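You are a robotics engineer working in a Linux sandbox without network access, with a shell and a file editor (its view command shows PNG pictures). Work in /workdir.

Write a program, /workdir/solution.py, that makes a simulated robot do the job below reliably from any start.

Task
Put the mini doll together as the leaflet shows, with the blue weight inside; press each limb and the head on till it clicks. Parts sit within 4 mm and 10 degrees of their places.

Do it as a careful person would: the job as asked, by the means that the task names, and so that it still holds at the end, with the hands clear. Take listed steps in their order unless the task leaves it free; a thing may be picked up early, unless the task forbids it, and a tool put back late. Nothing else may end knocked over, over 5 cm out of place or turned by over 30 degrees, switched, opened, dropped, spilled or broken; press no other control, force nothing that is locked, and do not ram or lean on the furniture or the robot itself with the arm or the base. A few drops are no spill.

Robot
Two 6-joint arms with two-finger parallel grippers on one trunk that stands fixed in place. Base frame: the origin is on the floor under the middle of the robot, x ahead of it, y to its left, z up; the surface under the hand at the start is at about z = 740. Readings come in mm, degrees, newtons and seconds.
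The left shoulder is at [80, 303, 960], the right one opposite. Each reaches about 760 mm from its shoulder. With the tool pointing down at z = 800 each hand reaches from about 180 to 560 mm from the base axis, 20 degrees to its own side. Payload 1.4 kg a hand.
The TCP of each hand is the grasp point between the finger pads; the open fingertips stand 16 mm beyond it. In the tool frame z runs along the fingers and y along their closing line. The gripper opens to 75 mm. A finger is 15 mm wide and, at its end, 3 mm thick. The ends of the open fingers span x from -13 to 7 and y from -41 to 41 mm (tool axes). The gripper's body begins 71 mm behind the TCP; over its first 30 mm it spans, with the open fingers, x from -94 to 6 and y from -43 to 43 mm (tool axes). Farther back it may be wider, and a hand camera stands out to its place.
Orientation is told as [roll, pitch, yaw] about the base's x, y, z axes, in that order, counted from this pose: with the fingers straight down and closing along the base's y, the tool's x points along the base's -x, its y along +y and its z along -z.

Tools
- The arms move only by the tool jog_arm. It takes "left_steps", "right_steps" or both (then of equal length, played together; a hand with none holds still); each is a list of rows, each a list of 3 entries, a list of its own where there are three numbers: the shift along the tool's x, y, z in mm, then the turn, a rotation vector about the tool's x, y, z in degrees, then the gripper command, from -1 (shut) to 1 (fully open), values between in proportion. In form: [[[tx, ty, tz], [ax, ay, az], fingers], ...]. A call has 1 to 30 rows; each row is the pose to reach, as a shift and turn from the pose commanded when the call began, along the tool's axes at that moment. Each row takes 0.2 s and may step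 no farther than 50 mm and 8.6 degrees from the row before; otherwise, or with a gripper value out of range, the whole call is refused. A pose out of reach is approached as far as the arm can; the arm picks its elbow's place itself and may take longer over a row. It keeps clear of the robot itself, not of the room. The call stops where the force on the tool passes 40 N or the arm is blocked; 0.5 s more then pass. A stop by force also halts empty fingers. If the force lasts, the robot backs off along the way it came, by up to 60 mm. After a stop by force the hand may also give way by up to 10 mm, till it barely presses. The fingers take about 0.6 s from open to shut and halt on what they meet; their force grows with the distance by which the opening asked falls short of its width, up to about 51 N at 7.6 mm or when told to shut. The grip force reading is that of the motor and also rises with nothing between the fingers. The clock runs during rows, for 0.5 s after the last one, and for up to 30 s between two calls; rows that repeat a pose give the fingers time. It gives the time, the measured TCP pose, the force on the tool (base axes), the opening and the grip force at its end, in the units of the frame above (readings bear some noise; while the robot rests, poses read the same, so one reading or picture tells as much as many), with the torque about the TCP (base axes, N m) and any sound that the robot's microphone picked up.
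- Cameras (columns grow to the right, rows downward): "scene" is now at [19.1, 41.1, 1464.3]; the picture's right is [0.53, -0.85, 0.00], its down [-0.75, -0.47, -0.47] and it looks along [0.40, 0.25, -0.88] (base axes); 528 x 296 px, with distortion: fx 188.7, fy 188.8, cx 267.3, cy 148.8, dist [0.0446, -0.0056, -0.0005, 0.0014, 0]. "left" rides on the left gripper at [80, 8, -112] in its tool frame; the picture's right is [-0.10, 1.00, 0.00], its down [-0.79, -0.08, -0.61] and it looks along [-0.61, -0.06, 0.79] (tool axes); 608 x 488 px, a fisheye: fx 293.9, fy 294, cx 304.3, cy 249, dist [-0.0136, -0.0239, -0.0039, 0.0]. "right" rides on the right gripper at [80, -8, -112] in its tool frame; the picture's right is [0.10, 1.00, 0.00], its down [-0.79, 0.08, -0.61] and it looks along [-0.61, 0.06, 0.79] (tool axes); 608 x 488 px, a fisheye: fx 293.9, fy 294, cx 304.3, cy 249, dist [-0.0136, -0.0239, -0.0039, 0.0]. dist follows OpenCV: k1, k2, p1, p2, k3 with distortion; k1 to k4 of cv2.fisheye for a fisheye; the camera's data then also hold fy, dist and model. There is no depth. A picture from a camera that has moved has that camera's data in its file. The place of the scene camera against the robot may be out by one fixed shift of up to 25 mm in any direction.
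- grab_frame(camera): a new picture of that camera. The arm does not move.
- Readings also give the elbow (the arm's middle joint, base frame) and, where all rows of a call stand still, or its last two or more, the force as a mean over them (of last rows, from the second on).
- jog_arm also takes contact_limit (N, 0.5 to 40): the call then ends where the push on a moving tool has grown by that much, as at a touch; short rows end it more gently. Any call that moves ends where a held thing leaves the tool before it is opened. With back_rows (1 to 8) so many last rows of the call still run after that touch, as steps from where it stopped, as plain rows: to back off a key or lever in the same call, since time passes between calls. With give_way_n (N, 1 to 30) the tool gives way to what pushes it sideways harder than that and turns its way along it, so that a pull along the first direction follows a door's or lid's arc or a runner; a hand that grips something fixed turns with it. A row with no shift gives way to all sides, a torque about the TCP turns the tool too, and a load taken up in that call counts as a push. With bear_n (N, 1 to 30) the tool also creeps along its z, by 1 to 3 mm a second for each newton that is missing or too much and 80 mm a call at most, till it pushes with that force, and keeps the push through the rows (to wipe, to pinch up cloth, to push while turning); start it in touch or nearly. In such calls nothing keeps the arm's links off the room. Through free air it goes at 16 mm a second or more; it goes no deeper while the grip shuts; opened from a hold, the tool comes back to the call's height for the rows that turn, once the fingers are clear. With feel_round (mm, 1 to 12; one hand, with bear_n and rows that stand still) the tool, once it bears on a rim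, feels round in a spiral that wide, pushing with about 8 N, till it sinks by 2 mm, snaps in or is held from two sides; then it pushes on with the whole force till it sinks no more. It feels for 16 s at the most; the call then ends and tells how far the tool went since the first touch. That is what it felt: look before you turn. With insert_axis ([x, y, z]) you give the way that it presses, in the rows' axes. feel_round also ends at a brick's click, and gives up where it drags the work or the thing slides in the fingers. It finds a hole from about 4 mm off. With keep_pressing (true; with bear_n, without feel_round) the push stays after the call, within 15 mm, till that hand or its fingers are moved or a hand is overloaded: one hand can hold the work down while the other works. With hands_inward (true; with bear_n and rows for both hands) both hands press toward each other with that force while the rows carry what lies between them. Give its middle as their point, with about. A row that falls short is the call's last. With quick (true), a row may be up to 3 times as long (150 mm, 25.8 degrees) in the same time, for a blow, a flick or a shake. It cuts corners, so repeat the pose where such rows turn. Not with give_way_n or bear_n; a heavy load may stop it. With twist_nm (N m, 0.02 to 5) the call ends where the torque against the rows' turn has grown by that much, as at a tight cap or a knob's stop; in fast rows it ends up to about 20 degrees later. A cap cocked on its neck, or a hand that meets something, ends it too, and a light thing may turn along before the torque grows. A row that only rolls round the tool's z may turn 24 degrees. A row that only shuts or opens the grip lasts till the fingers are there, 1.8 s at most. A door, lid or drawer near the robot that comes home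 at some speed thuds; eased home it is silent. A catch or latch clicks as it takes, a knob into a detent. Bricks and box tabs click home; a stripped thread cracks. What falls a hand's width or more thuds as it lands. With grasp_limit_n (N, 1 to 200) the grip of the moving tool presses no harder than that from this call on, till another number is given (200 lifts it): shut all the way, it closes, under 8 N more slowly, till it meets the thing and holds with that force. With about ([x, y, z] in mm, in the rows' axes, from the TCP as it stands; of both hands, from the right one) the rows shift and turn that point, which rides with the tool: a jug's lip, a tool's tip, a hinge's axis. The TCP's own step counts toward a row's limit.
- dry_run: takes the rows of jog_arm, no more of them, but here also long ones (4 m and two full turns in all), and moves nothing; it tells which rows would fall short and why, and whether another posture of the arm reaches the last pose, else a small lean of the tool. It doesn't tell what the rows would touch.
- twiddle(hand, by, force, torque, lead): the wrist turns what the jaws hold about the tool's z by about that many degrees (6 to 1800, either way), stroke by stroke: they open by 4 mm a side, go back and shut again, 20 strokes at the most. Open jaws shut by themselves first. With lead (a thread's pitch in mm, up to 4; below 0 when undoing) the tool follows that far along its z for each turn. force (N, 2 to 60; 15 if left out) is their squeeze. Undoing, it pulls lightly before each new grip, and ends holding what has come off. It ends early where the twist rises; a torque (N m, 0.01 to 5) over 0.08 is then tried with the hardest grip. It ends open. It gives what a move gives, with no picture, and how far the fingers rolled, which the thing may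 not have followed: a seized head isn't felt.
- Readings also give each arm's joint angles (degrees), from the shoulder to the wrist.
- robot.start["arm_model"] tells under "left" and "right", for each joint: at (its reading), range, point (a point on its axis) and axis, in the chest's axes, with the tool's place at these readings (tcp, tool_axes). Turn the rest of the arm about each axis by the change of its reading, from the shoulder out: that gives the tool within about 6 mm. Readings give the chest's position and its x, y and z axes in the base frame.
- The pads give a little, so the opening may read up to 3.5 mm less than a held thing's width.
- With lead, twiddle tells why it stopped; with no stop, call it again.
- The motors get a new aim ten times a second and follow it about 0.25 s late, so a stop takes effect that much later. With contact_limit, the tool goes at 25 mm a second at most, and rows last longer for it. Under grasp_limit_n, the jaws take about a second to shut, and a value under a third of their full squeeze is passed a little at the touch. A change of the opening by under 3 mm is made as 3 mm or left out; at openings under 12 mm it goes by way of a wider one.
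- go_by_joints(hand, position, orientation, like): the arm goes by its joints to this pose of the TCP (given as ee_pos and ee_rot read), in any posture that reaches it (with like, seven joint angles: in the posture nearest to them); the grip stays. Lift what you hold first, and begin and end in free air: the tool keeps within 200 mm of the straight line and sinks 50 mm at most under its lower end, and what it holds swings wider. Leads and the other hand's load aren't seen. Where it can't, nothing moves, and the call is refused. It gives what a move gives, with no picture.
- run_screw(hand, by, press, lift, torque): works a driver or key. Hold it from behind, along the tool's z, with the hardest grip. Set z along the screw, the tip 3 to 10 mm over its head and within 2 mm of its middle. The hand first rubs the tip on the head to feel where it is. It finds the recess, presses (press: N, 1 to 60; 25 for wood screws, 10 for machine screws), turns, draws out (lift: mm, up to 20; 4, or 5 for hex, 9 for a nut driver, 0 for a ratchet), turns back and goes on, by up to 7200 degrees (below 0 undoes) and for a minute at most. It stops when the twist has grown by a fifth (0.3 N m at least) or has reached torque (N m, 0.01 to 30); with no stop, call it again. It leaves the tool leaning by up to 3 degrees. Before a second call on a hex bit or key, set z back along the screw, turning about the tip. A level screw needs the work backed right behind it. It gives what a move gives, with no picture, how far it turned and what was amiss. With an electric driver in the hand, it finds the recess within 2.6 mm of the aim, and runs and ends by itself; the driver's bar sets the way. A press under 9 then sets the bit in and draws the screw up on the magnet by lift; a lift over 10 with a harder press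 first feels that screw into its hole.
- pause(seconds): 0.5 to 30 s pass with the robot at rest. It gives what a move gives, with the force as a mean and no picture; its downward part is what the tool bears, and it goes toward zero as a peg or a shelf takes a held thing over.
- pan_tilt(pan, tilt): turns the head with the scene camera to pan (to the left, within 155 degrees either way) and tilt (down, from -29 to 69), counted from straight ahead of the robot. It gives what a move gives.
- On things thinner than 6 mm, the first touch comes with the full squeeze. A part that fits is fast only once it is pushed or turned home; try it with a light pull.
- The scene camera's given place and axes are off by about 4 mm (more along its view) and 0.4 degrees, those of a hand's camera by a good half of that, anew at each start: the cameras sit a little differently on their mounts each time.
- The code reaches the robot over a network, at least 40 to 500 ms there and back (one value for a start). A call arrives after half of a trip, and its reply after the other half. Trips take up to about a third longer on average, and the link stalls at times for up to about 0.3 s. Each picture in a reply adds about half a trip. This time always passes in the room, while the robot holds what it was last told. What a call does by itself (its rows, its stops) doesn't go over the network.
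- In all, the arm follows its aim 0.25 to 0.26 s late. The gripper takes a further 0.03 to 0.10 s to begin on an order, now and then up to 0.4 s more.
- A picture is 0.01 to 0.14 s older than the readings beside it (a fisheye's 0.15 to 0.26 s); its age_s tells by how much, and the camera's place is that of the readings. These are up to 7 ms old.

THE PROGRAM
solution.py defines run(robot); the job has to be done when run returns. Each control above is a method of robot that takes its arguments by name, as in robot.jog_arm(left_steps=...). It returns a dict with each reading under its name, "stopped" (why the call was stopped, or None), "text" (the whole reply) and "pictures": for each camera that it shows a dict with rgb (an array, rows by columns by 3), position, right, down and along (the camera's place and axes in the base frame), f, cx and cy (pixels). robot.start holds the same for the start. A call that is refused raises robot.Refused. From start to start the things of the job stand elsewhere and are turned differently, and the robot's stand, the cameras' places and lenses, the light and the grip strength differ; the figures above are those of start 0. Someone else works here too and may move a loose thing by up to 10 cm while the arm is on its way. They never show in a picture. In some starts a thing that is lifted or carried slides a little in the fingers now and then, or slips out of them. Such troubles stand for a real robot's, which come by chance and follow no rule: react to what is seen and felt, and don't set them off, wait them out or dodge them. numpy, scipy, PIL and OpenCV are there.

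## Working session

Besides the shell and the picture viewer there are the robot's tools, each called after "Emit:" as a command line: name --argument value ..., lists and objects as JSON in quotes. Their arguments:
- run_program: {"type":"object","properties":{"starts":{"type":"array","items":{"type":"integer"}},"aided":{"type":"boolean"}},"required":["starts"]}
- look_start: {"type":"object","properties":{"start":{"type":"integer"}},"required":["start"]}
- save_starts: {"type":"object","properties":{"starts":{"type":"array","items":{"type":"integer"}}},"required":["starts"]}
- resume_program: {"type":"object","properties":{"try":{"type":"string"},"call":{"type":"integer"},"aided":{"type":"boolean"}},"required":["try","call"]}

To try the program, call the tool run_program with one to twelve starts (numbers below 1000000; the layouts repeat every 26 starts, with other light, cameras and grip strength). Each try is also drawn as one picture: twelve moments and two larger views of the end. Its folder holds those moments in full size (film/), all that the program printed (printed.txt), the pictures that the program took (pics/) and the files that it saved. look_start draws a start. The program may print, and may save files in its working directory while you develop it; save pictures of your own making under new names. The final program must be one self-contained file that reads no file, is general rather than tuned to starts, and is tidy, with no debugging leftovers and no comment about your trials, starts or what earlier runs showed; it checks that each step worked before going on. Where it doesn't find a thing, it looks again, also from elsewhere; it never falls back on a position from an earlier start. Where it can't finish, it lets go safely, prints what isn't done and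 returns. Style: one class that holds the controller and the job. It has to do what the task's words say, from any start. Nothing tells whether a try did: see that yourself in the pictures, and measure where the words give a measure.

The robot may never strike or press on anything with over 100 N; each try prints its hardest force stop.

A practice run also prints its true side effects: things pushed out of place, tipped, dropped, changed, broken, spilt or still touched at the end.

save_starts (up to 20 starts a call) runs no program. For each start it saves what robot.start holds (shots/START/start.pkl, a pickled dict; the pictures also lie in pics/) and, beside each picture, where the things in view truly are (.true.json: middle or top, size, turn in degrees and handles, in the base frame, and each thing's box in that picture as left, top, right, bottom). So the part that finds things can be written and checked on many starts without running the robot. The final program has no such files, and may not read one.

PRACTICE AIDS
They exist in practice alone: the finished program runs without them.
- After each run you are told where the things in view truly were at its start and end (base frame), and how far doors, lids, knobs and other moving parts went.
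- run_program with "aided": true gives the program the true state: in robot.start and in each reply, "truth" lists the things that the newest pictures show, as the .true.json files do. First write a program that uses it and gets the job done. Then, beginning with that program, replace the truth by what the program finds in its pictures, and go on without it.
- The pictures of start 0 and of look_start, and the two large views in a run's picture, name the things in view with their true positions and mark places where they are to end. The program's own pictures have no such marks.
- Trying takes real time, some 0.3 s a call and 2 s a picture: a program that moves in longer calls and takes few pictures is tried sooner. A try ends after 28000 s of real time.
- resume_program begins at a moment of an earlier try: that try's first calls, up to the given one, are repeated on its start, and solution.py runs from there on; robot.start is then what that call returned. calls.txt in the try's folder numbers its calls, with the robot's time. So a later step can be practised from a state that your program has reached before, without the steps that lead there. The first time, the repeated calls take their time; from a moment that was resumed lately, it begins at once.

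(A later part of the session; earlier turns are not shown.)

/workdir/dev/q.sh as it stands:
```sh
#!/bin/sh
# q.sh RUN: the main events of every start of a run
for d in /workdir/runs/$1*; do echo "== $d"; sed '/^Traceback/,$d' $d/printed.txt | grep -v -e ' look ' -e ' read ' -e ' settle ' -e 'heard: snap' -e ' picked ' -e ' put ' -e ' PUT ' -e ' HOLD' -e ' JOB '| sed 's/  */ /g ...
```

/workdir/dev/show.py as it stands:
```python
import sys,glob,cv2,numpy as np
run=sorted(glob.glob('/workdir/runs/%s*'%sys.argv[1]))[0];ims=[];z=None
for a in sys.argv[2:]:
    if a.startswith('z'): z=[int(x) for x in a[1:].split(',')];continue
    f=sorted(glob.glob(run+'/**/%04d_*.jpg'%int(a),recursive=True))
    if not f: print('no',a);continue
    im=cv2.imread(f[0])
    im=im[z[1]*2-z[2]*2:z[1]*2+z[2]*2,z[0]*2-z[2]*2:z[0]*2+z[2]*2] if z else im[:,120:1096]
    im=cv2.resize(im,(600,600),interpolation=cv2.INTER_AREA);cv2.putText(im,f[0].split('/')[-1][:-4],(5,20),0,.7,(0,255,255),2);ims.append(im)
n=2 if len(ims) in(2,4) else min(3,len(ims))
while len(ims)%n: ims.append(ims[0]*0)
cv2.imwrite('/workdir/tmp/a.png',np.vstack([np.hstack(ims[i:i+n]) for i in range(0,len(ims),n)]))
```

Emit:
run_program --starts '[0,4,24,2,3,5]' --aided true

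```text
start 0: the program ran to its end; ended at 1117 s after 622 calls; force stops 0; side effects: none; picture: runs/045_start0/film.png
truly, at the start (base frame, mm): mini doll torso middle [356.0, 137.0, 788.0], turned 31.0 degrees; body weight middle [318.0, 423.0, 781.0], turned 127.0 degrees; mini doll leg middle [373.0, 279.0, 758.0], turned -21.0 degrees; mini doll leg middle [387.0, -19.0, 758.0], turned 19.0 degrees; mini doll arm middle [528.0, 319.0, 750.0], turned -172.0 degrees; mini doll arm middle [573.0, 56.0, 750.0], turned -159.0 degrees; mini doll head middle [477.0, 162.0, 774.0], turned -143.0 degrees; magnetic soother middle [275.0, 152.0, 748.0], turned -89.0 degrees
truly, at the end (base frame, mm): mini doll torso middle [496.0, -79.0, 788.0], turned -77.0 degrees; mini doll leg middle [428.0, -63.0, 760.0], turned -138.0 degrees; mini doll leg middle [442.0, -124.0, 760.0], turned 135.0 degrees; mini doll arm middle [458.0, -41.0, 809.0], turned -153.0 degrees; mini doll arm middle [479.0, -130.0, 810.0], turned 180.0 degrees; mini doll head middle [493.0, -80.0, 862.0], turned -76.0 degrees; magnetic soother middle [452.0, -90.0, 846.0], turned -76.0 degrees; pink baby t-shirt middle [484.0, -450.0, 742.0], its own corners (two of the hem, then the upper outer ends) [[317.0, -603.0, 742.0], [288.0, -335.0, 745.0], [549.0, -232.0, 743.0], [593.0, -648.0, 743.0]], the middle of its top edge [643.0, -433.0, 742.0], 100% lying open
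0.97/269/0 leg:0.97/291/0 lefta:0.91/210/0 right:0.95/177/0
#564 look left True torso:0.93/93/0 head:0.98/215/0 lefta:0.92/161/0
#564 done head [ 0.13 -0.02 -0.16  0.22 -0.25  0.31]
#564 JOB soother
#564 PICK left soother at [272.85 148.82 740.51   0.08  -0.02   0.86] tilt -24
#569 look left True leg:0.95/133/2 sooth:1.00/81/1
#573 look left True sooth:0.99/100/2
#575 look left True sooth:0.99/115/0
#577 look left True sooth:0.99/126/0
#584 look left True sooth:0.95/49/1
#586 picked 10.7 [ 0.02 -1.54 -1.17 -1.65  0.01  0.95]
#589 look left True torso:0.93/214/1 head:0.95/225/0 lefta:0.93/178/0 right:0.93/183/0 sooth:1.02/47/0
#590 look left True torso:0.93/207/0 head:0.96/225/0 lefta:0.94/178/0 right:0.93/184/0 sooth:1.02/47/0
#595 look right True torso:0.91/158/0 head:0.97/196/0 leg:0.92/184/0 lefta:0.81/58/0 right:0.91/95/0 sooth:1.03/19/0
#596 look left True torso:0.80/220/0 head:0.97/162/0 leg:0.90/208/0 leg:0.91/292/0 lefta:0.93/176/0 right:0.71/179/0 sooth:1.09/44/0
#596 read [ 4.36 12.12 26.58] seen [ 2.83 12.34 26.92 -0.23 -0.48  0.49] F [-0.5  0.   1.4]
#601 look right False torso:0.91/167/0 head:0.97/199/0 leg:0.93/183/0 lefta:0.87/51/0 !right:0.88/28/0
#602 look left True torso:0.85/230/3 head:0.97/153/0 leg:0.89/253/1 leg:0.91/352/2 lefta:0.91/186/0 right:0.64/180/0 sooth:1.11/43/0
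#602 read [ 4.11 -0.31  4.96] seen [ 5.53 -0.3   6.6  -0.1  -0.88  0.65] F [-1.7  2.2  0.5]
#606 look right False torso:0.90/161/0 head:0.96/199/0 leg:0.94/182/0 lefta:0.84/53/0 !right:0.85/23/0
#607 look left True torso:0.87/218/0 head:0.95/146/0 leg:0.90/257/0 leg:0.92/349/0 lefta:0.92/198/0 right:0.69/195/0 sooth:1.10/44/0
#607 read [-1.28  0.22  4.89] seen [-1.34 -0.02  5.19 -0.32 -0.34  0.18] F [-1.7  1.1 -0.2]
#609 look right False torso:0.90/168/0 head:0.97/198/0 leg:0.94/182/0 lefta:0.85/51/0
#610 look left True torso:0.86/220/0 head:0.96/153/0 leg:0.92/224/0 leg:0.92/362/0 lefta:0.91/204/0 right:0.67/186/0 sooth:1.11/43/0
#610 read [ 0.66  0.61 -0.28] seen [ 0.75  0.49  0.05 -0.02 -0.59  0.65] F [-1.3  1.4  0.5]
#612 look left True torso:0.86/231/0 head:0.98/125/0 leg:0.89/254/1 leg:0.91/355/0 lefta:0.90/200/0 right:0.66/197/0 sooth:1.03/120/0
#617 look left True torso:0.94/191/3 head:0.91/252/2 lefta:0.94/182/0 right:0.92/177/0 sooth:0.99/106/1
#617 done soother [ 0.25 -0.57  1.14 -0.38  0.01  0.02]
#621 look right True torso:0.77/209/0 head:0.93/150/0 leg:0.94/218/0 leg:0.90/291/0 lefta:0.91/216/0 right:0.94/138/0 sooth:0.98/83/0
The doll is put together.

start 4: the program ran to its end; ended at 1112 s after 682 calls; force stops 0; side effects: none; picture: runs/045_start4/film.png
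truly, at the start (base frame, mm): mini doll torso middle [396.0, 417.0, 788.0], turned 50.0 degrees; body weight middle [649.0, 274.0, 781.0], turned 123.0 degrees; mini doll leg middle [377.0, 256.0, 758.0], turned 36.0 degrees; mini doll leg middle [425.0, -18.0, 758.0], turned 35.0 degrees; mini doll arm middle [516.0, 342.0, 750.0], turned -176.0 degrees; mini doll arm middle [632.0, 107.0, 750.0], turned 159.0 degrees; mini doll head middle [517.0, 125.0, 774.0], turned 57.0 degrees; magnetic soother middle [583.0, 32.0, 748.0], turned 74.0 degrees; pink baby t-shirt middle [534.0, -450.0, 742.0], its own corners (two of the hem, then the upper outer ends) [[367.0, -603.0, 742.0], [338.0, -335.0, 745.0], [599.0, -232.0, 743.0], [643.0, -648.0, 743.0]], the middle of its top edge [693.0, -433.0, 742.0], 100% lying open
truly, at the end (base frame, mm): mini doll torso middle [490.0, -102.0, 788.0], turned -78.0 degrees; mini doll leg middle [435.0, -145.0, 760.0], turned 128.0 degrees; mini doll leg middle [422.0, -84.0, 760.0], turned -110.0 degrees; mini doll arm middle [453.0, -63.0, 810.0], turned -154.0 degrees; mini doll arm middle [472.0, -152.0, 809.0], turned 178.0 degrees; mini doll head middle [487.0, -102.0, 862.0], turned -77.0 degrees; magnetic soother middle [446.0, -111.0, 846.0], turned 103.0 degrees; pink baby t-shirt middle [534.0, -450.0, 742.0], its own corners (two of the hem, then the upper outer ends) [[367.0, -603.0, 742.0], [338.0, -335.0, 745.0], [599.0, -232.0, 743.0], [643.0, -648.0, 743.0]], the middle of its top edge [693.0, -433.0, 742.0], 100% lying open
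643 look left True torso:0.74/172/8 head:0.96/254/0 leg:0.94/244/0 leg:0.96/267/0 lefta:0.73/170/0 right:0.90/137/0 sooth:0.86/32/0
#644 look left True torso:0.73/172/0 head:0.97/256/0 leg:0.94/244/0 leg:0.96/266/0 lefta:0.72/170/0 right:0.90/134/0 sooth:0.90/32/0
#648 look right True torso:0.90/148/0 head:0.93/198/0 lefta:0.96/144/0 !right:0.45/33/0 sooth:0.99/37/0
#649 look left True torso:0.70/175/0 head:0.85/287/0 leg:0.88/258/0 leg:0.90/308/0 lefta:0.63/206/0 right:0.88/164/0 sooth:0.65/30/0
#649 read [ 6.6   5.94 26.2 ] seen [ 5.78  6.75 26.23  0.55  0.45 -0.37] F [-0.8  1.2  2.4]
#652 look right False torso:0.89/142/0 head:0.91/179/0 lefta:0.97/142/0 !sooth:0.43/39/0
#653 look left True torso:0.68/192/9 head:0.76/304/0 leg:0.86/224/0 leg:0.92/356/2 lefta:0.61/180/0 right:0.84/190/0 sooth:0.69/30/0
#653 read [5.23 2.08 4.66] seen [ 5.55  1.16  7.07 -0.39 -0.59  0.57] F [-1.8 -0.9 -1.4]
#656 look right True torso:0.88/139/0 head:0.92/186/0 lefta:0.96/141/0 sooth:1.05/41/0
#657 look left True torso:0.73/225/0 head:0.75/296/0 leg:0.86/218/0 leg:0.92/353/0 lefta:0.65/139/0 right:0.80/176/0 sooth:0.62/30/0
#657 read [-2.7  -1.39  4.  ] seen [-2.57 -0.69  3.81  0.12  0.08  0.54] F [-1.3  0.7  2.5]
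#662 look right True torso:0.88/139/0 head:0.92/186/0 lefta:0.96/143/0 sooth:1.04/40/0
#663 look left False torso:0.78/220/0 head:0.69/297/0 leg:0.88/217/0 leg:0.93/350/0 lefta:0.65/139/0 right:0.79/178/0 !sooth:0.53/30/0
#663 read [-1.99 -2.37  4.63] seen [-2.   -2.52  4.47 -0.04 -0.57 -0.01] F [-1.8  1.1  3. ]
#668 look right True torso:0.85/142/0 head:0.93/185/0 lefta:0.97/145/0 sooth:1.07/39/0
#669 look left True torso:0.72/208/0 head:0.73/295/0 leg:0.86/218/0 leg:0.93/352/0 lefta:0.65/154/0 right:0.80/192/0 sooth:0.55/29/0
#669 read [ 0.55 -0.25  3.03] seen [ 0.39 -0.24  3.19 -0.04 -0.43  0.35] F [-0.3  0.9  1. ]
#671 look right True torso:0.89/146/0 head:0.93/178/0 lefta:0.97/144/0 sooth:1.08/38/0
#672 look left False torso:0.73/211/0 head:0.73/295/0 leg:0.88/214/0 leg:0.93/357/0 lefta:0.63/143/0 right:0.78/190/0 !sooth:0.53/30/0
#672 read [1.21 1.09 0.15] seen [ 0.92  0.41  0.98 -0.02 -0.41  0.28] F [-1.1  0.1 -2.9]
#674 look left True torso:0.77/216/0 head:0.68/279/0 leg:0.87/157/0 leg:0.94/344/0 lefta:0.69/89/0 right:0.83/188/0 sooth:0.62/70/0
#677 look left True torso:0.76/166/2 head:0.97/239/0 leg:0.97/210/0 leg:0.96/227/0 lefta:0.83/119/0 right:0.92/99/0 sooth:0.84/61/0
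#677 done soother [-0.13 -0.17  0.64 -0.44  0.36 -0.01]
The doll is put together.

start 24: the program ran to its end; ended at 999 s after 583 calls; force stops 0; side effects: none; picture: runs/045_start24/film.png
truly, at the start (base frame, mm): mini doll torso middle [467.0, 152.0, 788.0], turned 142.0 degrees; body weight middle [395.0, 305.0, 781.0], turned 37.0 degrees; mini doll leg middle [470.0, 241.0, 758.0], turned 7.0 degrees; mini doll leg middle [507.0, -59.0, 758.0], turned 11.0 degrees; mini doll arm middle [583.0, 308.0, 750.0], turned -146.0 degrees; mini doll arm middle [487.0, 19.0, 750.0], turned 169.0 degrees; mini doll head middle [594.0, 211.0, 774.0], turned -48.0 degrees; magnetic soother middle [621.0, 91.0, 748.0], turned -9.0 degrees; pink baby t-shirt middle [583.0, -450.0, 742.0], its own corners (two of the hem, then the upper outer ends) [[416.0, -603.0, 742.0], [388.0, -335.0, 745.0], [649.0, -233.0, 743.0], [693.0, -649.0, 743.0]], the middle of its top edge [743.0, -433.0, 742.0], 100% lying open
truly, at the end (base frame, mm): mini doll torso middle [484.0, 129.0, 788.0], turned -98.0 degrees; mini doll leg middle [425.0, 169.0, 760.0], turned -128.0 degrees; mini doll leg middle [417.0, 107.0, 760.0], turned -92.0 degrees; mini doll arm middle [462.0, 179.0, 809.0], turned -174.0 degrees; mini doll arm middle [449.0, 88.0, 810.0], turned 158.0 degrees; mini doll head middle [481.0, 130.0, 862.0], turned -98.0 degrees; magnetic soother middle [440.0, 136.0, 846.0], turned -96.0 degrees; pink baby t-shirt middle [583.0, -450.0, 742.0], its own corners (two of the hem, then the upper outer ends) [[416.0, -603.0, 742.0], [388.0, -335.0, 745.0], [649.0, -233.0, 743.0], [693.0, -649.0, 743.0]], the middle of its top edge [743.0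, -433.0, 742.0], 100% lying open
th:0.99/81/1
#536 look left True torso:0.95/291/1 head:0.90/85/1 leg:0.98/73/0 leg:0.97/75/0 lefta:0.87/176/0 right:0.95/33/0 sooth:0.99/99/0
#538 look left True torso:0.94/323/0 leg:0.96/71/0 leg:0.93/91/0 lefta:0.88/193/1 sooth:0.99/115/0
#540 look left True torso:0.94/346/0 leg:0.95/54/0 leg:0.97/118/0 lefta:0.85/186/0 sooth:1.00/123/1
#546 settle left False 6 [-1.54  2.14 -1.12  0.6   0.18  0.17] bias [ 0.02 -0.22 -0.06 -0.17  0.   -0.02] band [0.25 0.66 0.44 0.44 0.5  0.4 ]
#550 look left False torso:0.93/331/2 leg:0.95/52/0 leg:0.95/125/0 lefta:0.80/188/1 !sooth:0.34/50/0
#551 look left True torso:0.93/331/0 leg:0.95/52/0 leg:0.95/122/0 lefta:0.83/184/0 sooth:1.00/86/3
#552 picked 11.3 [ 6.62 -6.64 -0.18 -7.33 -6.4   0.08]
#555 look left True torso:0.88/216/7 head:0.97/214/0 leg:0.89/152/0 lefta:0.93/177/0 right:0.91/179/1 sooth:0.87/85/0
#556 look left True torso:0.87/213/0 head:0.97/213/0 leg:0.88/148/0 lefta:0.92/177/0 right:0.91/179/0 sooth:0.88/85/0
#560 look right False torso:0.92/213/0 head:0.98/187/0 leg:0.93/163/0 leg:0.98/167/0 lefta:0.87/90/0 right:0.87/78/0 !sooth:0.54/26/0
#561 look left True torso:0.75/214/0 head:0.97/181/0 leg:0.89/163/0 leg:0.79/315/1 lefta:0.86/176/0 right:0.90/175/0 sooth:1.03/85/0
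#561 read [-10.29   5.96  24.59] seen [-10.16   6.    24.05   0.4    0.07   0.09] F [-0.2  0.7  1.3]
#565 look right False torso:0.87/209/0 head:0.98/189/0 leg:0.93/163/0 leg:0.97/167/0 lefta:0.87/92/0 !right:0.52/29/0 !sooth:0.02/18/0
#566 look left True torso:0.81/231/0 head:0.95/184/0 leg:0.88/177/0 leg:0.80/362/0 lefta:0.86/206/0 right:0.85/198/0 sooth:0.87/84/0
#566 read [-0.25  1.21  2.1 ] seen [-0.28  1.74  2.55 -0.18 -0.49  0.25] F [-2.1  0.8  0.3]
#568 look right False torso:0.87/216/0 head:0.97/191/0 leg:0.92/167/0 leg:0.96/170/0 lefta:0.85/102/0 !sooth:0.52/16/0
#569 look left True torso:0.77/253/0 head:0.94/176/0 leg:0.86/184/0 leg:0.73/389/0 lefta:0.87/206/0 right:0.87/194/0 sooth:0.91/82/0
#569 read [ 0.52  0.77 -1.31] seen [ 0.64  0.12 -0.64  0.25 -1.07  0.17] F [-1.8 -0.1  1.7]
#571 look left True torso:0.79/251/0 head:0.95/174/0 leg:0.88/176/0 leg:0.72/399/1 lefta:0.89/209/0 right:0.85/195/0 sooth:0.87/124/0
#574 look left True torso:0.93/185/3 head:0.83/266/0 lefta:0.94/180/0 right:0.95/139/0 sooth:0.99/108/1
#574 done soother [ 0.32 -0.15  0.97 -0.52 -0.89  0.01]
#581 look left True torso:0.86/220/4 head:0.92/144/0 leg:0.90/242/0 leg:0.89/273/1 lefta:0.84/191/0 right:0.95/107/0 sooth:0.97/74/1
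The doll is put together.

start 2: the program crashed; ended at 447 s after 261 calls; force stops 0; side effects: md leg b is still touched; md soother is still touched; picture: runs/045_start2/film.png
truly, at the start (base frame, mm): mini doll torso middle [526.0, 49.0, 788.0], turned 124.0 degrees; body weight middle [664.0, 341.0, 781.0], turned -163.0 degrees; mini doll leg middle [545.0, 288.0, 758.0], turned 10.0 degrees; mini doll leg middle [515.0, -74.0, 758.0], turned 2.0 degrees; mini doll arm middle [631.0, 152.0, 750.0], turned -179.0 degrees; mini doll arm middle [620.0, -111.0, 750.0], turned -172.0 degrees; mini doll head middle [510.0, -201.0, 774.0], turned 9.0 degrees; magnetic soother middle [411.0, 132.0, 748.0], turned 30.0 degrees; pink baby t-shirt middle [584.0, -550.0, 742.0], its own corners (two of the hem, then the upper outer ends) [[417.0, -703.0, 742.0], [388.0, -435.0, 745.0], [649.0, -332.0, 743.0], [693.0, -748.0, 743.0]], the middle of its top edge [743.0, -533.0, 742.0], 100% lying open
truly, at the end (base frame, mm): mini doll torso middle [514.0, 166.0, 788.0], turned -96.0 degrees; body weight middle [514.0, 167.0, 805.0], turned 88.0 degrees; mini doll leg middle [454.0, 204.0, 760.0], turned 68.0 degrees; mini doll leg middle [441.0, 137.0, 767.0], turned -78.0 degrees; mini doll arm middle [631.0, 152.0, 750.0], turned -179.0 degrees; mini doll arm middle [620.0, -111.0, 750.0], turned -172.0 degrees; mini doll head middle [510.0, -201.0, 774.0], turned 9.0 degrees; magnetic soother middle [403.0, 117.0, 748.0], turned 30.0 degrees; leaflet middle [858.0, 21.0, 873.0], turned -73.0 degrees
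 -1.24  0.06 -8.17 -0.07] F [0.1 1.  2.4]
#260 FOUND right arm [651. 124. 752.  -6.  -1.  90.] merit 0.89
#260 look left True torso:0.80/411/0 weigh:0.92/48/0 leg:0.93/264/0 leg:0.95/143/1 right:0.96/152/1
#261 FORGET torso
Traceback (most recent call last):
  File "solution.py", line 2275, in run
    Trial(robot).run()
    ~~~~~~~~~~~~~~~~^^
  File "solution.py", line 2145, in run
    self.step()
    ~~~~~~~~~^^
  File "solution.py", line 2125, in step
    self.assemble(plan)
    ~~~~~~~~~~~~~^^^^^^
  File "solution.py", line 2264, in assemble
    s.say('JOB', plan.job.kind); super().assemble(plan); s.say('done', plan.job.kind, twist_of(inverse(plan.seat) @ plan.part.pose))
                                 ~~~~~~~~~~~~~~~~^^^^^^
  File "solution.py", line 2051, in assemble
    self.engage(plan)
    ~~~~~~~~~~~^^^^^^
  File "solution.py", line 1979, in engage
    self.watch(plan)
    ~~~~~~~~~~^^^^^^
  File "solution.py", line 2253, in watch
    a = twist_of(inverse(s.where(s.torso) @ plan.seat) @ s.where(plan.part)); super().watch(plan, touched)
                                                                              ~~~~~~~~~~~~~^^^^^^^^^^^^^^^
  File "solution.py", line 1938, in watch
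    self.look(hand, self.torso, plan.part)
    ~~~~~~~~~^^^^^^^^^^^^^^^^^^^^^^^^^^^^^
  File "solution.py", line 2227, in look
    r = super().look(hand, *wanted, **kw); s.draw(hand.view)
  File "solution.py", line 1267, in look
    self.track(view, wanted, 12)
    ~~~~~~~~~~^^^^^^^^^^^^^^^^^^
  File "solution.py", line 1179, in track
    expected, needed = self.expectation(view, part), part in wanted
                       ~~~~~~~~~~~~~~~~^^^^^^^^^^^^
  File "solution.py", line 1128, in expectation
    (camera, camera_moves), (pose, moves) = self.locate(view.hand, camera=True), self.locate(part)
                                                                                 ~~~~~~~~~~~^^^^^^
  File "solution.py", line 970, in locate
    pose, moves = self.locate(thing.parent)
                  ~~~~~~~~~~~^^^^^^^^^^^^^^
  File "solution.py", line 971, in locate
    pose = pose @ thing.pose
           ~~~~~^~~~~~~~~~~~
ValueError: matmul: Input operand 1 does not have enough dimensions (has 0, gufunc core with signature (n?,k),(k,m?)->(n?,m?) requires 1)

start 3: the program ran to its end; ended at 1532 s after 638 calls; force stops 0; side effects: none; picture: runs/045_start3/film.png
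truly, at the start (base frame, mm): mini doll torso middle [467.0, 197.0, 788.0], turned -101.0 degrees; body weight middle [239.0, 188.0, 781.0], turned -147.0 degrees; mini doll leg middle [301.0, 143.0, 758.0], turned 9.0 degrees; mini doll leg middle [267.0, -153.0, 758.0], turned 36.0 degrees; mini doll arm middle [372.0, 1.0, 750.0], turned -176.0 degrees; mini doll arm middle [441.0, -109.0, 750.0], turned 179.0 degrees; mini doll head middle [383.0, -374.0, 774.0], turned -130.0 degrees; magnetic soother middle [274.0, -285.0, 748.0], turned 61.0 degrees; pink baby t-shirt middle [433.0, -650.0, 742.0], its own corners (two of the hem, then the upper outer ends) [[266.0, -803.0, 742.0], [238.0, -535.0, 745.0], [499.0, -433.0, 743.0], [542.0, -849.0, 743.0]], the middle of its top edge [593.0, -633.0, 742.0], 100% lying open; leaflet middle [652.0, 34.0, 873.0], turned -100.0 degrees
truly, at the end (base frame, mm): mini doll torso middle [446.0, 117.0, 763.0], turned -147.0 degrees; body weight middle [465.0, 88.0, 759.0], turned -141.0 degrees; mini doll leg middle [390.0, 108.0, 814.0], turned -56.0 degrees; mini doll leg middle [259.0, -128.0, 758.0], turned 65.0 degrees; mini doll arm middle [372.0, 1.0, 750.0], turned -176.0 degrees; mini doll arm middle [441.0, -109.0, 750.0], turned 179.0 degrees; mini doll head middle [383.0, -374.0, 774.0], turned -130.0 degrees; magnetic soother middle [274.0, -285.0, 748.0], turned 61.0 degrees; pink baby t-shirt middle [433.0, -650.0, 742.0], its own corners (two of the hem, then the upper outer ends) [[266.0, -803.0, 742.0], [238.0, -535.0, 745.0], [499.0, -433.0, 743.0], [542.0, -849.0, 743.0]], the middle of its top edge [593.0, -633.0, 742.0], 100% lying open
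:0.98/157/0 leg:1.10/191/2 lefta:0.93/194/0 right:0.89/212/0 sooth:0.91/27/0
#489 look left True right:0.92/162/0
#492 look left True 
#495 look left True lefta:0.87/133/0 right:1.01/141/2
#498 look left True lefta:0.89/160/0 right:0.94/181/2
#501 look left True leg:0.96/135/1 lefta:0.89/144/0 right:0.64/163/0
#504 look left True lefta:0.83/131/0 right:0.90/143/2
#507 look left True leg:0.97/184/2 lefta:0.87/195/0 right:0.93/212/1 sooth:0.95/29/0
#511 look left True leg:0.96/150/0 lefta:0.89/143/0 right:0.70/159/1
#513 look left True lefta:0.87/116/0 right:0.55/133/1
#516 look left True right:0.93/101/0
#519 look left True head:0.97/129/0 leg:0.98/214/3 lefta:0.88/117/0 sooth:0.92/34/0
#522 look left True head:0.97/179/0 lefta:0.90/187/2 sooth:0.84/69/0
#527 look right True lefta:0.92/162/0 right:0.91/129/1
#531 look right True leg:0.98/153/3 lefta:0.94/123/2 right:0.88/141/3 sooth:0.97/55/1
#535 look right True 
#538 look right True head:0.98/227/3 leg:0.98/122/0 lefta:0.94/110/1 sooth:0.84/59/0
#541 look right True 
#544 look right True head:0.98/225/1
#547 look right True 
#550 look right True 
Setback: not found: torso
#550 RECOVER []
#555 look right True leg:0.97/183/0 lefta:0.91/172/1 right:0.94/193/1 sooth:0.95/28/0
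#558 look right True leg:0.96/188/1 lefta:0.86/170/0 right:0.93/193/3 sooth:0.93/30/0
#566 look left True lefta:0.90/127/0 right:0.79/140/0
#570 look left True head:0.98/156/0 leg:1.15/184/0 lefta:0.93/193/0 right:0.90/210/0 sooth:0.89/31/0
#572 look left True leg:0.90/195/0 lefta:1.00/40/0 right:1.03/57/1 sooth:0.95/31/0
#577 look left True 
#581 look left True 
#584 look left True leg:0.93/127/1 lefta:0.90/134/0 right:0.65/157/0
#586 look left True 
#588 look left True 
#591 look left True leg:0.98/183/0 lefta:0.90/196/0 right:0.94/208/1 sooth:0.95/29/0
#594 look left True leg:0.97/154/0 lefta:0.87/110/0 right:0.91/137/0
#597 look left True !right:0.49/121/1
#602 look left True right:0.94/126/1
#604 look left True leg:0.97/206/3 lefta:0.88/177/0 right:0.92/154/0 sooth:0.93/32/0
#607 look left True head:0.95/160/2 sooth:0.90/44/0
#612 look right True lefta:0.94/161/0 right:0.94/129/1
#615 look right True leg:0.98/157/1 lefta:0.93/131/2 right:0.93/122/2 sooth:0.97/60/0
#619 look right True 
#622 look right True head:0.97/261/0 lefta:0.94/131/0
#625 look right True 
#628 look right True head:0.97/226/1
#631 look right True 
#634 look right True 
Setback: not found: torso
#634 RECOVER []
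Not fitted: leg, left arm, right arm, head, soother

start 5: the program ran to its end; ended at 1256 s after 801 calls; force stops 0; side effects: none; picture: runs/045_start5/film.png
truly, at the start (base frame, mm): mini doll torso middle [438.0, 81.0, 788.0], turned 97.0 degrees; body weight middle [536.0, 220.0, 781.0], turned 90.0 degrees; mini doll leg middle [306.0, 114.0, 758.0], turned 82.0 degrees; mini doll leg middle [467.0, -34.0, 758.0], turned 24.0 degrees; mini doll arm middle [360.0, 236.0, 750.0], turned -128.0 degrees; mini doll arm middle [650.0, 68.0, 750.0], turned -170.0 degrees; mini doll head middle [705.0, -42.0, 774.0], turned 91.0 degrees; magnetic soother middle [655.0, -134.0, 748.0], turned -170.0 degrees
truly, at the end (base frame, mm): mini doll torso middle [477.0, 67.0, 788.0], turned -101.0 degrees; mini doll leg middle [410.0, 48.0, 760.0], turned -84.0 degrees; mini doll leg middle [421.0, 110.0, 760.0], turned 59.0 degrees; mini doll arm middle [458.0, 117.0, 810.0], turned -177.0 degrees; mini doll arm middle [441.0, 27.0, 810.0], turned 155.0 degrees; mini doll head middle [475.0, 68.0, 862.0], turned -100.0 degrees; magnetic soother middle [433.0, 75.0, 846.0], turned 80.0 degrees
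, ('check', 1498)]
#739 FOUND soother [ 536. -153.  740.   -0.    0.  -49.] merit 0.93
#739 look right True sooth:0.99/67/0
#739 JOB soother
#739 PICK right soother at [ 535.67 -153.24  739.99   -0.01    0.    -49.4 ] tilt -16
#743 look right True sooth:0.99/81/0
#746 look right True sooth:0.99/101/1
#748 look right True sooth:0.87/115/0
#750 look right True sooth:0.85/125/1
#755 look right True sooth:0.72/51/0
#757 picked 11.4 [ 0.07 -0.54 -0.9  -0.1   1.31  0.01]
#761 look right True torso:0.93/212/0 head:0.97/233/0 lefta:0.91/181/0 right:0.81/177/0 sooth:0.80/50/0
#762 look right True torso:0.95/212/0 head:0.97/234/0 lefta:0.91/181/0 right:0.82/176/0 sooth:0.81/51/0
#769 look left False torso:0.75/183/0 head:0.78/147/1 leg:0.89/120/0 leg:0.94/162/0 lefta:0.84/93/0 right:0.83/63/0
#770 look right True torso:0.85/228/1 head:0.95/174/1 leg:0.74/232/0 leg:0.90/336/1 lefta:0.87/190/0 right:0.75/181/0 sooth:0.99/44/0
#770 read [-10.26   2.31  24.28] seen [-9.5   3.93 21.92 -0.3   0.48  0.33] F [-0.3  0.3  0.8]
#773 look left False torso:0.74/175/0 head:0.80/146/0 leg:0.89/120/0 leg:0.93/164/0 lefta:0.86/65/0 right:0.87/57/0
#774 look right True torso:0.76/228/4 head:0.90/158/2 leg:0.72/281/0 leg:0.87/400/1 lefta:0.88/184/1 right:0.83/196/0 sooth:0.96/45/0
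#774 read [-1.23 -1.17  3.53] seen [-1.79 -2.63  5.5  -0.1   0.91 -0.25] F [-0.6 -0.5  0. ]
#778 look left False torso:0.76/175/0 head:0.79/144/0 leg:0.89/120/0 leg:0.93/162/0 lefta:0.87/67/0 right:0.89/56/0
#779 look right True torso:0.81/226/1 head:0.93/159/0 leg:0.73/280/0 leg:0.88/373/0 lefta:0.88/182/0 right:0.78/196/0 sooth:0.91/43/0
#779 read [-0.39  0.57  3.77] seen [-0.1   0.83  4.32 -0.04  0.41 -0.4 ] F [-0.9  0.2  1. ]
#781 look left False torso:0.72/177/0 head:0.79/132/0 leg:0.85/125/0 leg:0.95/162/0 lefta:0.88/64/0 right:0.84/52/0
#782 look right True torso:0.80/225/0 head:0.92/156/0 leg:0.73/289/0 leg:0.88/389/1 lefta:0.84/187/0 right:0.78/197/0 sooth:0.95/43/0
#782 read [0.48 0.9  0.06] seen [ 0.35  0.51  0.86  0.19  0.81 -0.34] F [-1.1 -2.4  1.4]
#784 look right True torso:0.81/221/0 head:0.93/119/0 leg:0.72/285/1 leg:0.87/391/1 lefta:0.85/188/0 right:0.79/197/0 sooth:0.89/123/0
#794 look right True torso:0.90/194/3 head:0.92/267/1 lefta:0.92/191/1 right:0.91/186/0 sooth:0.93/112/1
#794 done soother [ 0.37  0.33  1.05  0.38 -0.31  0.04]
#799 look left True torso:0.80/218/0 head:0.53/152/0 leg:0.78/269/1 leg:0.91/248/0 lefta:0.71/167/0 right:0.77/96/2 sooth:1.02/68/1
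The doll is put together.
```

```bash
cd /workdir/dev; ./q.sh 045 | cut -c1-2600
```

```text
== /workdir/runs/045_start0
#12 FOUND right arm [549 291 752 -6 -0 97] merit 0;#12 FOUND weight [321 415 740 -0 -0 1] merit 0;#12 FOUND leg [407 250 754 0 -0 151] merit 0;#14 FOUND head [473 148 740 0 0 126] merit 0;#14 FOUND soother [268 145 740 0 -0 -0] merit 0;#14 FOUND torso [352 128 740 -0 0 -61] merit 0;#14 FOUND left arm [579 71 752 5 1 -68] merit 0;#14 FOUND leg [ 423 -17 754 -0 -0 -167] merit 0;#38 PICK right torso tilt 24;#41 FOUND torso [322 85 740 0 -0 -50] merit 0;Setback: the torso has moved;#41 RECOVER [('prepare', 2256), ('prepare', 1818), ('place_doll', 1785), ('move', 1730), ('pick', 2248), ('pick', 1879), ('grip', 1854), ('find_in_pla;#46 PICK right torso tilt 24;#80 PICK left weight tilt 40;#140 done weight [-0 0 -0 -0 0 0];#140 PICK right leg tilt 48;#207 pulse leg (8, 0) True SNAP;#217 done leg [ 0 0 0 0 0 -0 ];#217 PICK left leg tilt 48;#294 pulse leg (8, 0) True SNAP;#307 done leg [ 0 0 -0 0 -0 0];#307 PICK left right arm tilt 48;#367 pulse right arm (8, 0) True SNAP;#375 done right arm [ 0 -0 0 -1 0 0];#375 PICK left left arm tilt 40;#407 PICK right left arm tilt 48;#426 STOPPED stopped in row 6 (right hand): the held thing left the tool; the commanded pose is now the measured one;#426 FORGET left arm;Setback: the left arm slipped out;#426 RECOVER [('assemble', 2264), ('assemble', 2039), ('pick', 2248), ('pick', 1882), ('check', 1498)];#436 FOUND left arm [376 85 752 3 -1 -97] merit 0;#436 PICK right left arm tilt 44;#497 pulse left arm (8, 0) True SNAP;#511 done left arm [ 1 0 0 1 -0 -0 ];#511 PICK left head tilt 40;#559 pulse head (8, 0) True SNAP;#564 done head [ 0 -0 -0 0 -0 0];#564 PICK left soother tilt -24;#617 done soother [ 0 -0 1 -0 0 0];
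== /workdir/runs/045_start2
#10 FOUND weight [675 329 740 -0 0 1] merit 0;#10 FOUND leg [ 592 279 754 -0 0 -178] merit 0;#13 FOUND head [ 504 -207 740 0 -0 -84] merit 0;#13 FOUND soother [410 129 740 -0 -0 -0] merit 0;#13 FOUND torso [525 42 740 0 0 32] merit 0;#13 FOUND leg [552 -87 754 -0 0 174] merit 0;#16 FOUND right arm [654 125 752 -5 0 90] merit 0;#16 FOUND left arm [638 -94 752 5 1 -81] merit 0;#38 PICK left torso tilt 24;#65 PICK left weight tilt 40;#78 STOPPED stopped in row 6 (left hand): the held thing left the tool; the commanded pose is now the measured one;#78 FORGET weight;Setback: the weight slipped out;#78 RECOVER [('assemble', 2264), ('assemble', 2039), ('pick', 2248), ('pick', 1882), ('check', 1498)];#88 FOUND weight [656 335 740 0 -0 3] merit 0;#88 PICK left weight tilt 40;#134 done weight [ 0 0 -0 0 -1 -0 ];#134 PICK left leg tilt 48;#204 pulse leg (8, 0) True SNAP;#217 done leg [ 0 -0 0 0 0 0];#217 PICK right leg tilt 48;#252 FORGET soother;#252 FORGET right arm;#252 FORGET left arm;#253 FOUND right arm [651 125 752 -6 -1 91] merit 0;#254 FORGET right arm;#260 FOUND right arm [651 124 752 -6 -1 90] merit 0;#261 FORGET torso;
== /workdir/runs/045_start24
#10 FOUND head [ 611 258 740 0 0 -140] merit 0;#10 FOUND weight [413 326 740 0 -0 0] merit 0;#10 FOUND right arm [631 336 752 -6 -2 127] merit 0;#10 FOUND soother [653 126 740 -0 0 3] merit 0;#10 FOUND torso [495 177 740 0 -0 55] merit 0;#10 FOUND leg [ 532 268 754 -1 -0 -176] merit 0;#13 FOUND left arm [534 69 752 6 0 -97] merit 0;#13 FOUND leg [ 576 -21 754 -0 -0 -172] merit 0;#38 PICK left torso tilt 24;#73 PICK left weight tilt 16;#125 done weight [ 0 -0 -0 -1 0 0];#125 PICK right leg tilt 48;#205 pulse leg (8, 0) True SNAP;#215 done leg [ 0 0 -0 -0 -0 -0 ];#215 PICK left leg tilt 48;#273 pulse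 leg (8, 0) True SNAP;#282 done leg [ 0 -0 -0 -0 -0 0];#282 PICK right left arm tilt 48;#342 pulse left arm (8, 0) True SNAP;#354 done left arm [ 0 0 -0 -0 0 -0];#354 PICK left right arm tilt 48;#426 pulse right arm (8, 0) True SNAP;#435 done right arm [ 0 -0 0 -1 0 0 ];#435 PICK left head tilt 24;#442 FORGET head;#442 FOUND head [ 659 181 740 0 0 -153] merit 0;Setback: the head has moved;#442 RECOVER [('assemble', 2264), ('assemble', 2039), ('pick', 2248), ('pick', 1879), ('grip', 1854), ('find_in_place', 1843)];#446 PICK left head tilt 40;#487 pulse head (8, 0) True SNAP;#496 done head [ 0 -0 0 -1 -0 -0];#496 PICK left soother tilt 40;#530 PICK left soother tilt -24;#574 done soother [ 0 -0 0 -0 -0 0];
== /workdir/runs/045_start3
#11 FOUND head [ 394 -401 740 -0 -0 141] merit 0;#11 FOUND right arm [397 -25 752 -6 -1 95] merit 0;#11 FOUND torso [473 193 740 0 0 169] merit 0;#11 FOUND weight [242 186 740 -0 -0 1] merit 0;#11 FOUND left arm [466 -92 752 6 0 -88] merit 0;#11 FOUND leg [ 345 142 754 -0 -0 -178] merit 0;#11 FOUND leg [ 306 -138 754 -0 0 -150] merit 0;#14 FOUND soother [ 274 -291 740 -0 0 -0] merit 0;#36 PICK left torso tilt 24;#39 FORGET torso;#39 FOUND torso [ 384 206 740 -0 -0 -180] merit 0;Setback: the torso has moved;#39 RECOVER [('prepare', 2256), ('prepare', 1818), ('place_doll', 1785), ('move', 1730), ('pick', 2248), ('pick', 1879), ('grip', 1854), ('find_in_pla;#42 PICK left torso tilt 24;#77 PICK left weight tilt 16;#115 done weight [-0 -0 0 -0 0 -0];#115 PICK left leg tilt 8;#143 PICK right leg tilt 48;#198 pulse leg (8, 0) True SNAP;#208 done leg [ 0 0 -0 -0 0 -0];#208 PICK left leg tilt 16;#227 STOPPED stopped in row 9 (left hand): the held thing left the tool; the commanded pose is now the measured one;#227 FORGET leg;Setback: the leg slipped out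;#227 RECOVER [('prepare', 2256), ('prepare', 1825), ('restage', 1749), ('move', 1731), ('put_down', 2251), ('put_down', 1901), ('travel', 1489), ('che;#236 FOUND leg [ 444 122 754 -1 -0 -149] merit 1;#236 PICK left leg tilt 48;#259 FORGET torso;Setback: the torso is not where it was;#259 RECOVER [('assemble', 2264), ('assemble', 2042), ('find_in_place', 1840)];#264 STOPPED stopped in row 11 (left hand): the held thing left the tool; the commanded pose is now the measured one;#266 FORGET leg;Setback: the leg slipped out;#266 RECOVER [('search', 1585), ('visit', 1571), ('park', 1508), ('travel', 1489), ('check', 1498)];#295 FOUND leg [ 276 -93 754 -0 0 -121] merit 1;#310 FOUND torso [ 311 166 770 -125 32 -115] merit 0;#310 PICK left torso tilt -24;#325 STOPPED stopped in row 6 (left hand): the held thing left the tool; the commanded pose is now the measured one;Setback: the left hand was stopped;#325 RECOVER [('prepare', 2256), ('prepare', 1817), ('place_doll', 1785), ('move', 1730), ('pick', 2248), ('pick', 1882), ('check', 1500)];#330 FORGET torso;#372 FOUND torso [ 312 159 770 -125 30 -114] merit 0;#372 PICK left torso tilt -24;#387 STOPPED stopped in row 23 (left hand): the held thing left the tool; the commanded pose is now the measured one;#387 jog_arm ['heard: thud'];Setback: the left hand was stopped;#387 RECOVER [('prepare', 2256), ('prepare', 1817), ('place_doll', 1785), ('move', 1731), ('put_down', 2251), ('put_down', 1901), ('travel', 1489), (';#390 FORGET torso;#415 FOUND torso [ 377 71 770 -112 15 -90]
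== /workdir/runs/045_start4
#11 FOUND weight [655 265 740 -0 0 -1] merit 0;#11 FOUND right arm [542 315 752 -6 -0 93] merit 0;#11 FOUND torso [399 414 740 -0 0 -41] merit 0;#11 FOUND leg [ 415 272 754 -0 0 -151] merit 0;#14 FOUND head [510 123 740 -0 -0 -33] merit 0;#14 FOUND soother [576 27 740 -0 -0 -0] merit 0;#17 FOUND left arm [ 653 118 752 5 -1 -110] merit 0;#17 FOUND leg [ 458 -0 754 -0 -0 -151] merit 0;#42 PICK left torso tilt 40;#78 PICK left weight tilt 40;#133 done weight [ 0 0 -0 0 -0 -0];#133 PICK right leg tilt 48;#203 pulse leg (8, 0) True SNAP;#216 done leg [ 0 0 0 0 0 -0];#216 PICK left leg tilt 48;#285 pulse leg (8, 0) True SNAP;#297 done leg [ 0 -0 -0 0 -0 0 ];#297 PICK left left arm tilt 40;#311 STOPPED stopped in row 1 (left hand): the held thing left the tool; the commanded pose is now the measured one;Setback: the left hand was stopped;#312 RECOVER [('prepare', 2256), ('prepare', 1825), ('restage', 1749), ('move', 1730), ('pick', 2248), ('pick', 1879), ('grip', 1861), ('check', 1500);#317 PICK left right arm tilt 24;#350 PICK left right arm tilt 48;#354 FOUND left arm [636 147 752 5 2 -73] merit 0;#422 pulse right arm (8, 0) True SNAP;#436 done right arm [ 0 -0 0 -0 0 0];#436 PICK left left arm tilt 48;#476 PICK right left arm tilt 48;#549 pulse left arm (8, 0) True SNAP;#564 done left arm [ 0 0 0 1 0 -0];#564 PICK left head tilt 48;#614 pulse head (8, 0) True SNAP;#619 done head [ 0 -0 0 -0 -0 0];#619 PICK left soother tilt 48;#677 done soother [-0 -0 0 -0 0 -0];
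== /workdir/runs/045_start5
#13 FOUND soother [ 601 -166 740 0 0 -0] merit 0;#13 FOUND weight [523 204 740 -0 -0 0] merit 0;#13 FOUND right arm [381 237 752 -6 -3 136] merit 0;#13 FOUND head [662 -72 740 0 -0 -17] merit 0;#13 FOUND torso [414 76 740 0 0 -0] merit 0;#13 FOUND leg [ 299 159 754 1 1 -110] merit 0;#13 FOUND leg [ 471 -34 754 -0 -0 -168] merit 0;#16 FOUND left arm [658 84 752 4 1 -80] merit 0;#40 PICK left torso tilt 24;#71 PICK left weight tilt 16;Setback: the weight has slid in the fingers;#91 RECOVER [('assemble', 2264), ('assemble', 2046)];#94 PICK left weight tilt 15;#109 PICK left weight tilt 16;#171 done weight [ 0 0 -0 1 -1 0];#171 PICK right leg tilt 48;#246 pulse leg (8, 0) True SNAP;#256 done leg [ 0 -0 -0 -0 -0 -0];#256 PICK left leg tilt 48;#325 pulse leg (8, 0) True SNAP;#338 done leg [ 1 0 0 1 -0 0 ];#338 PICK left right arm tilt 48;#396 pulse right arm (8, 0) True SNAP;#406 done right arm [ 0 -0 -0 0 -0 0];#406 PICK right left arm tilt 48;#445 PICK right left arm tilt 48;#518 pulse left arm (8, 0) True SNAP;#531 done left arm [ 0 0 -0 -0 -0 -0 ];#531 PICK right head tilt 52;#578 PICK left head tilt 16;#643 pulse head (8, 0) True SNAP;#648 done head [ 0 -0 -0 -0 0 0];#648 PICK right soother tilt 32;#658 FORGET soother;#658 FOUND soother [633 -66 740 -0 0 1] merit 0;Setback: the soother has moved;#658 RECOVER [('prepare', 2256), ('prepare', 1825), ('restage', 1749), ('move', 1730), ('pick', 2248), ('pick', 1879), ('grip', 1854), ('find_in_place;#664 PICK right soother tilt 40;Setback: no room to set the soother down;#693 RECOVER [('prepare', 2256), ('prepare', 1825), ('restage', 1749), ('move', 1731), ('put_down', 2251), ('put_down', 1905)];#697 PICK right soother tilt 30;#713 PICK right soother tilt -16;#729 STOPPED stopped in row 2 (right hand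): the held thing left the tool; the commanded pose is now the measured one;#729 FORGET soother;Setback: the soother slipped out;#729 RECOVER [('assemble', 2264), ('assemble', 2039), ('pick', 2248), ('pick', 1882), ('check', 1498)];#739 FOUND soother [ 536 -153 740 -0 0 -49] merit 0;#739 PICK right soother tilt -16;#794 done soother [ 0 0 1 0 -0 0];
```

```bash
cd /workdir/dev; sed '/^Traceback/,$d' ../runs/045_start2/printed.txt | sed -n '/^#217 done/,$p' | cut -c1-200; export OMP_NUM_THREADS=1; python3 show.py 045_start2 241 246 247 251 252 260
```

```text
#217 done leg [ 0.86 -0.1   0.02  0.56  0.01  0.66]
#217 JOB leg
#217 PICK right leg at [554.66 -82.15 753.62   0.49   0.5  174.74] tilt 48
#220 look right True head:0.98/304/0 leg:0.98/253/3 lefta:0.90/184/0 right:0.92/167/0
#222 look right True head:0.97/322/1 leg:0.97/246/2 lefta:0.90/143/0 right:0.95/171/0
#225 look right True head:0.94/324/1 leg:0.94/227/0 lefta:0.92/82/0 right:0.95/176/0
#227 look right True head:0.89/322/0 leg:0.90/226/0 lefta:1.02/54/0 right:0.94/176/0
#230 look right True head:0.93/327/0 leg:0.82/166/0 lefta:0.87/46/0 right:0.95/179/0
#231 picked 24.3 [ 1.23 -0.15 -0.01  1.17 -0.46 -0.65]
#233 look right True torso:0.83/207/7 weigh:0.96/42/0 leg:0.88/270/6 leg:0.65/57/0 lefta:0.87/149/1 right:0.96/53/0 sooth:0.92/80/1
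#234 look right True torso:0.83/219/0 weigh:0.97/42/0 leg:0.87/269/0 leg:0.77/65/0 lefta:0.88/149/0 right:0.95/53/0 sooth:0.91/80/0
#237 look left True torso:0.83/425/0 weigh:0.91/48/0 leg:0.93/253/1 leg:0.95/172/3 right:0.94/153/3 sooth:0.62/28/0
#238 look right True torso:0.84/38/0 leg:0.75/235/0 leg:0.85/81/0 lefta:0.91/151/0 !right:0.96/23/0 !sooth:0.41/55/1
#238 read [30.83 -1.61 13.97] seen [24.81 -1.41 11.23 -0.19 -2.73  0.19] F [-0.4 -0.4  1.8]
#243 look left False torso:0.79/416/0 weigh:0.90/48/0 leg:0.90/254/0 !leg:0.13/167/0 right:0.92/152/0
#244 look right False !torso:0.27/22/0 leg:0.73/249/8 !leg:0.00/61/0 lefta:0.91/158/1 right:0.89/45/0 !sooth:0.27/64/0
#245 look left True torso:0.79/421/0 weigh:0.93/48/0 leg:0.90/253/1 leg:0.86/127/11 right:0.92/152/0
#246 look right False !torso:0.64/36/0 leg:0.75/245/0 !leg:0.28/38/0 lefta:0.92/159/0 right:0.92/45/0 !sooth:0.36/83/0
#246 read [ 7.51 -3.9   8.27] seen [  8.79  -6.91  -1.07  -1.28 -12.46   1.05] F [-2.5 -1.9  3.4]
#251 look left False torso:0.79/422/0 weigh:0.94/48/0 leg:0.89/261/2 !leg:0.33/125/1 right:0.90/154/2
#252 FORGET soother
#252 FORGET right arm
#252 FORGET left arm
#252 look right False !torso:0.26/154/0 weigh:0.97/31/0 leg:0.54/305/0 !leg:0.00/40/0
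#253 FOUND right arm [651. 125. 752.  -6.  -1.  91.] merit 0.89
#253 look left True torso:0.79/416/0 weigh:0.94/48/0 leg:0.90/261/0 leg:0.87/133/5 right:0.95/153/1
#254 FORGET right arm
#254 look right False !torso:0.26/142/0 weigh:0.98/31/0 leg:0.53/302/0 !leg:0.09/47/0
#254 read [8.17 2.2  4.5 ] seen [ 8.57  1.31 -1.24  0.06 -8.17 -0.07] F [0.1 1.  2.4]
#260 FOUND right arm [651. 124. 752.  -6.  -1.  90.] merit 0.89
#260 look left True torso:0.80/411/0 weigh:0.92/48/0 leg:0.93/264/0 leg:0.95/143/1 right:0.96/152/1
#261 FORGET torso
no 241
no 247
```

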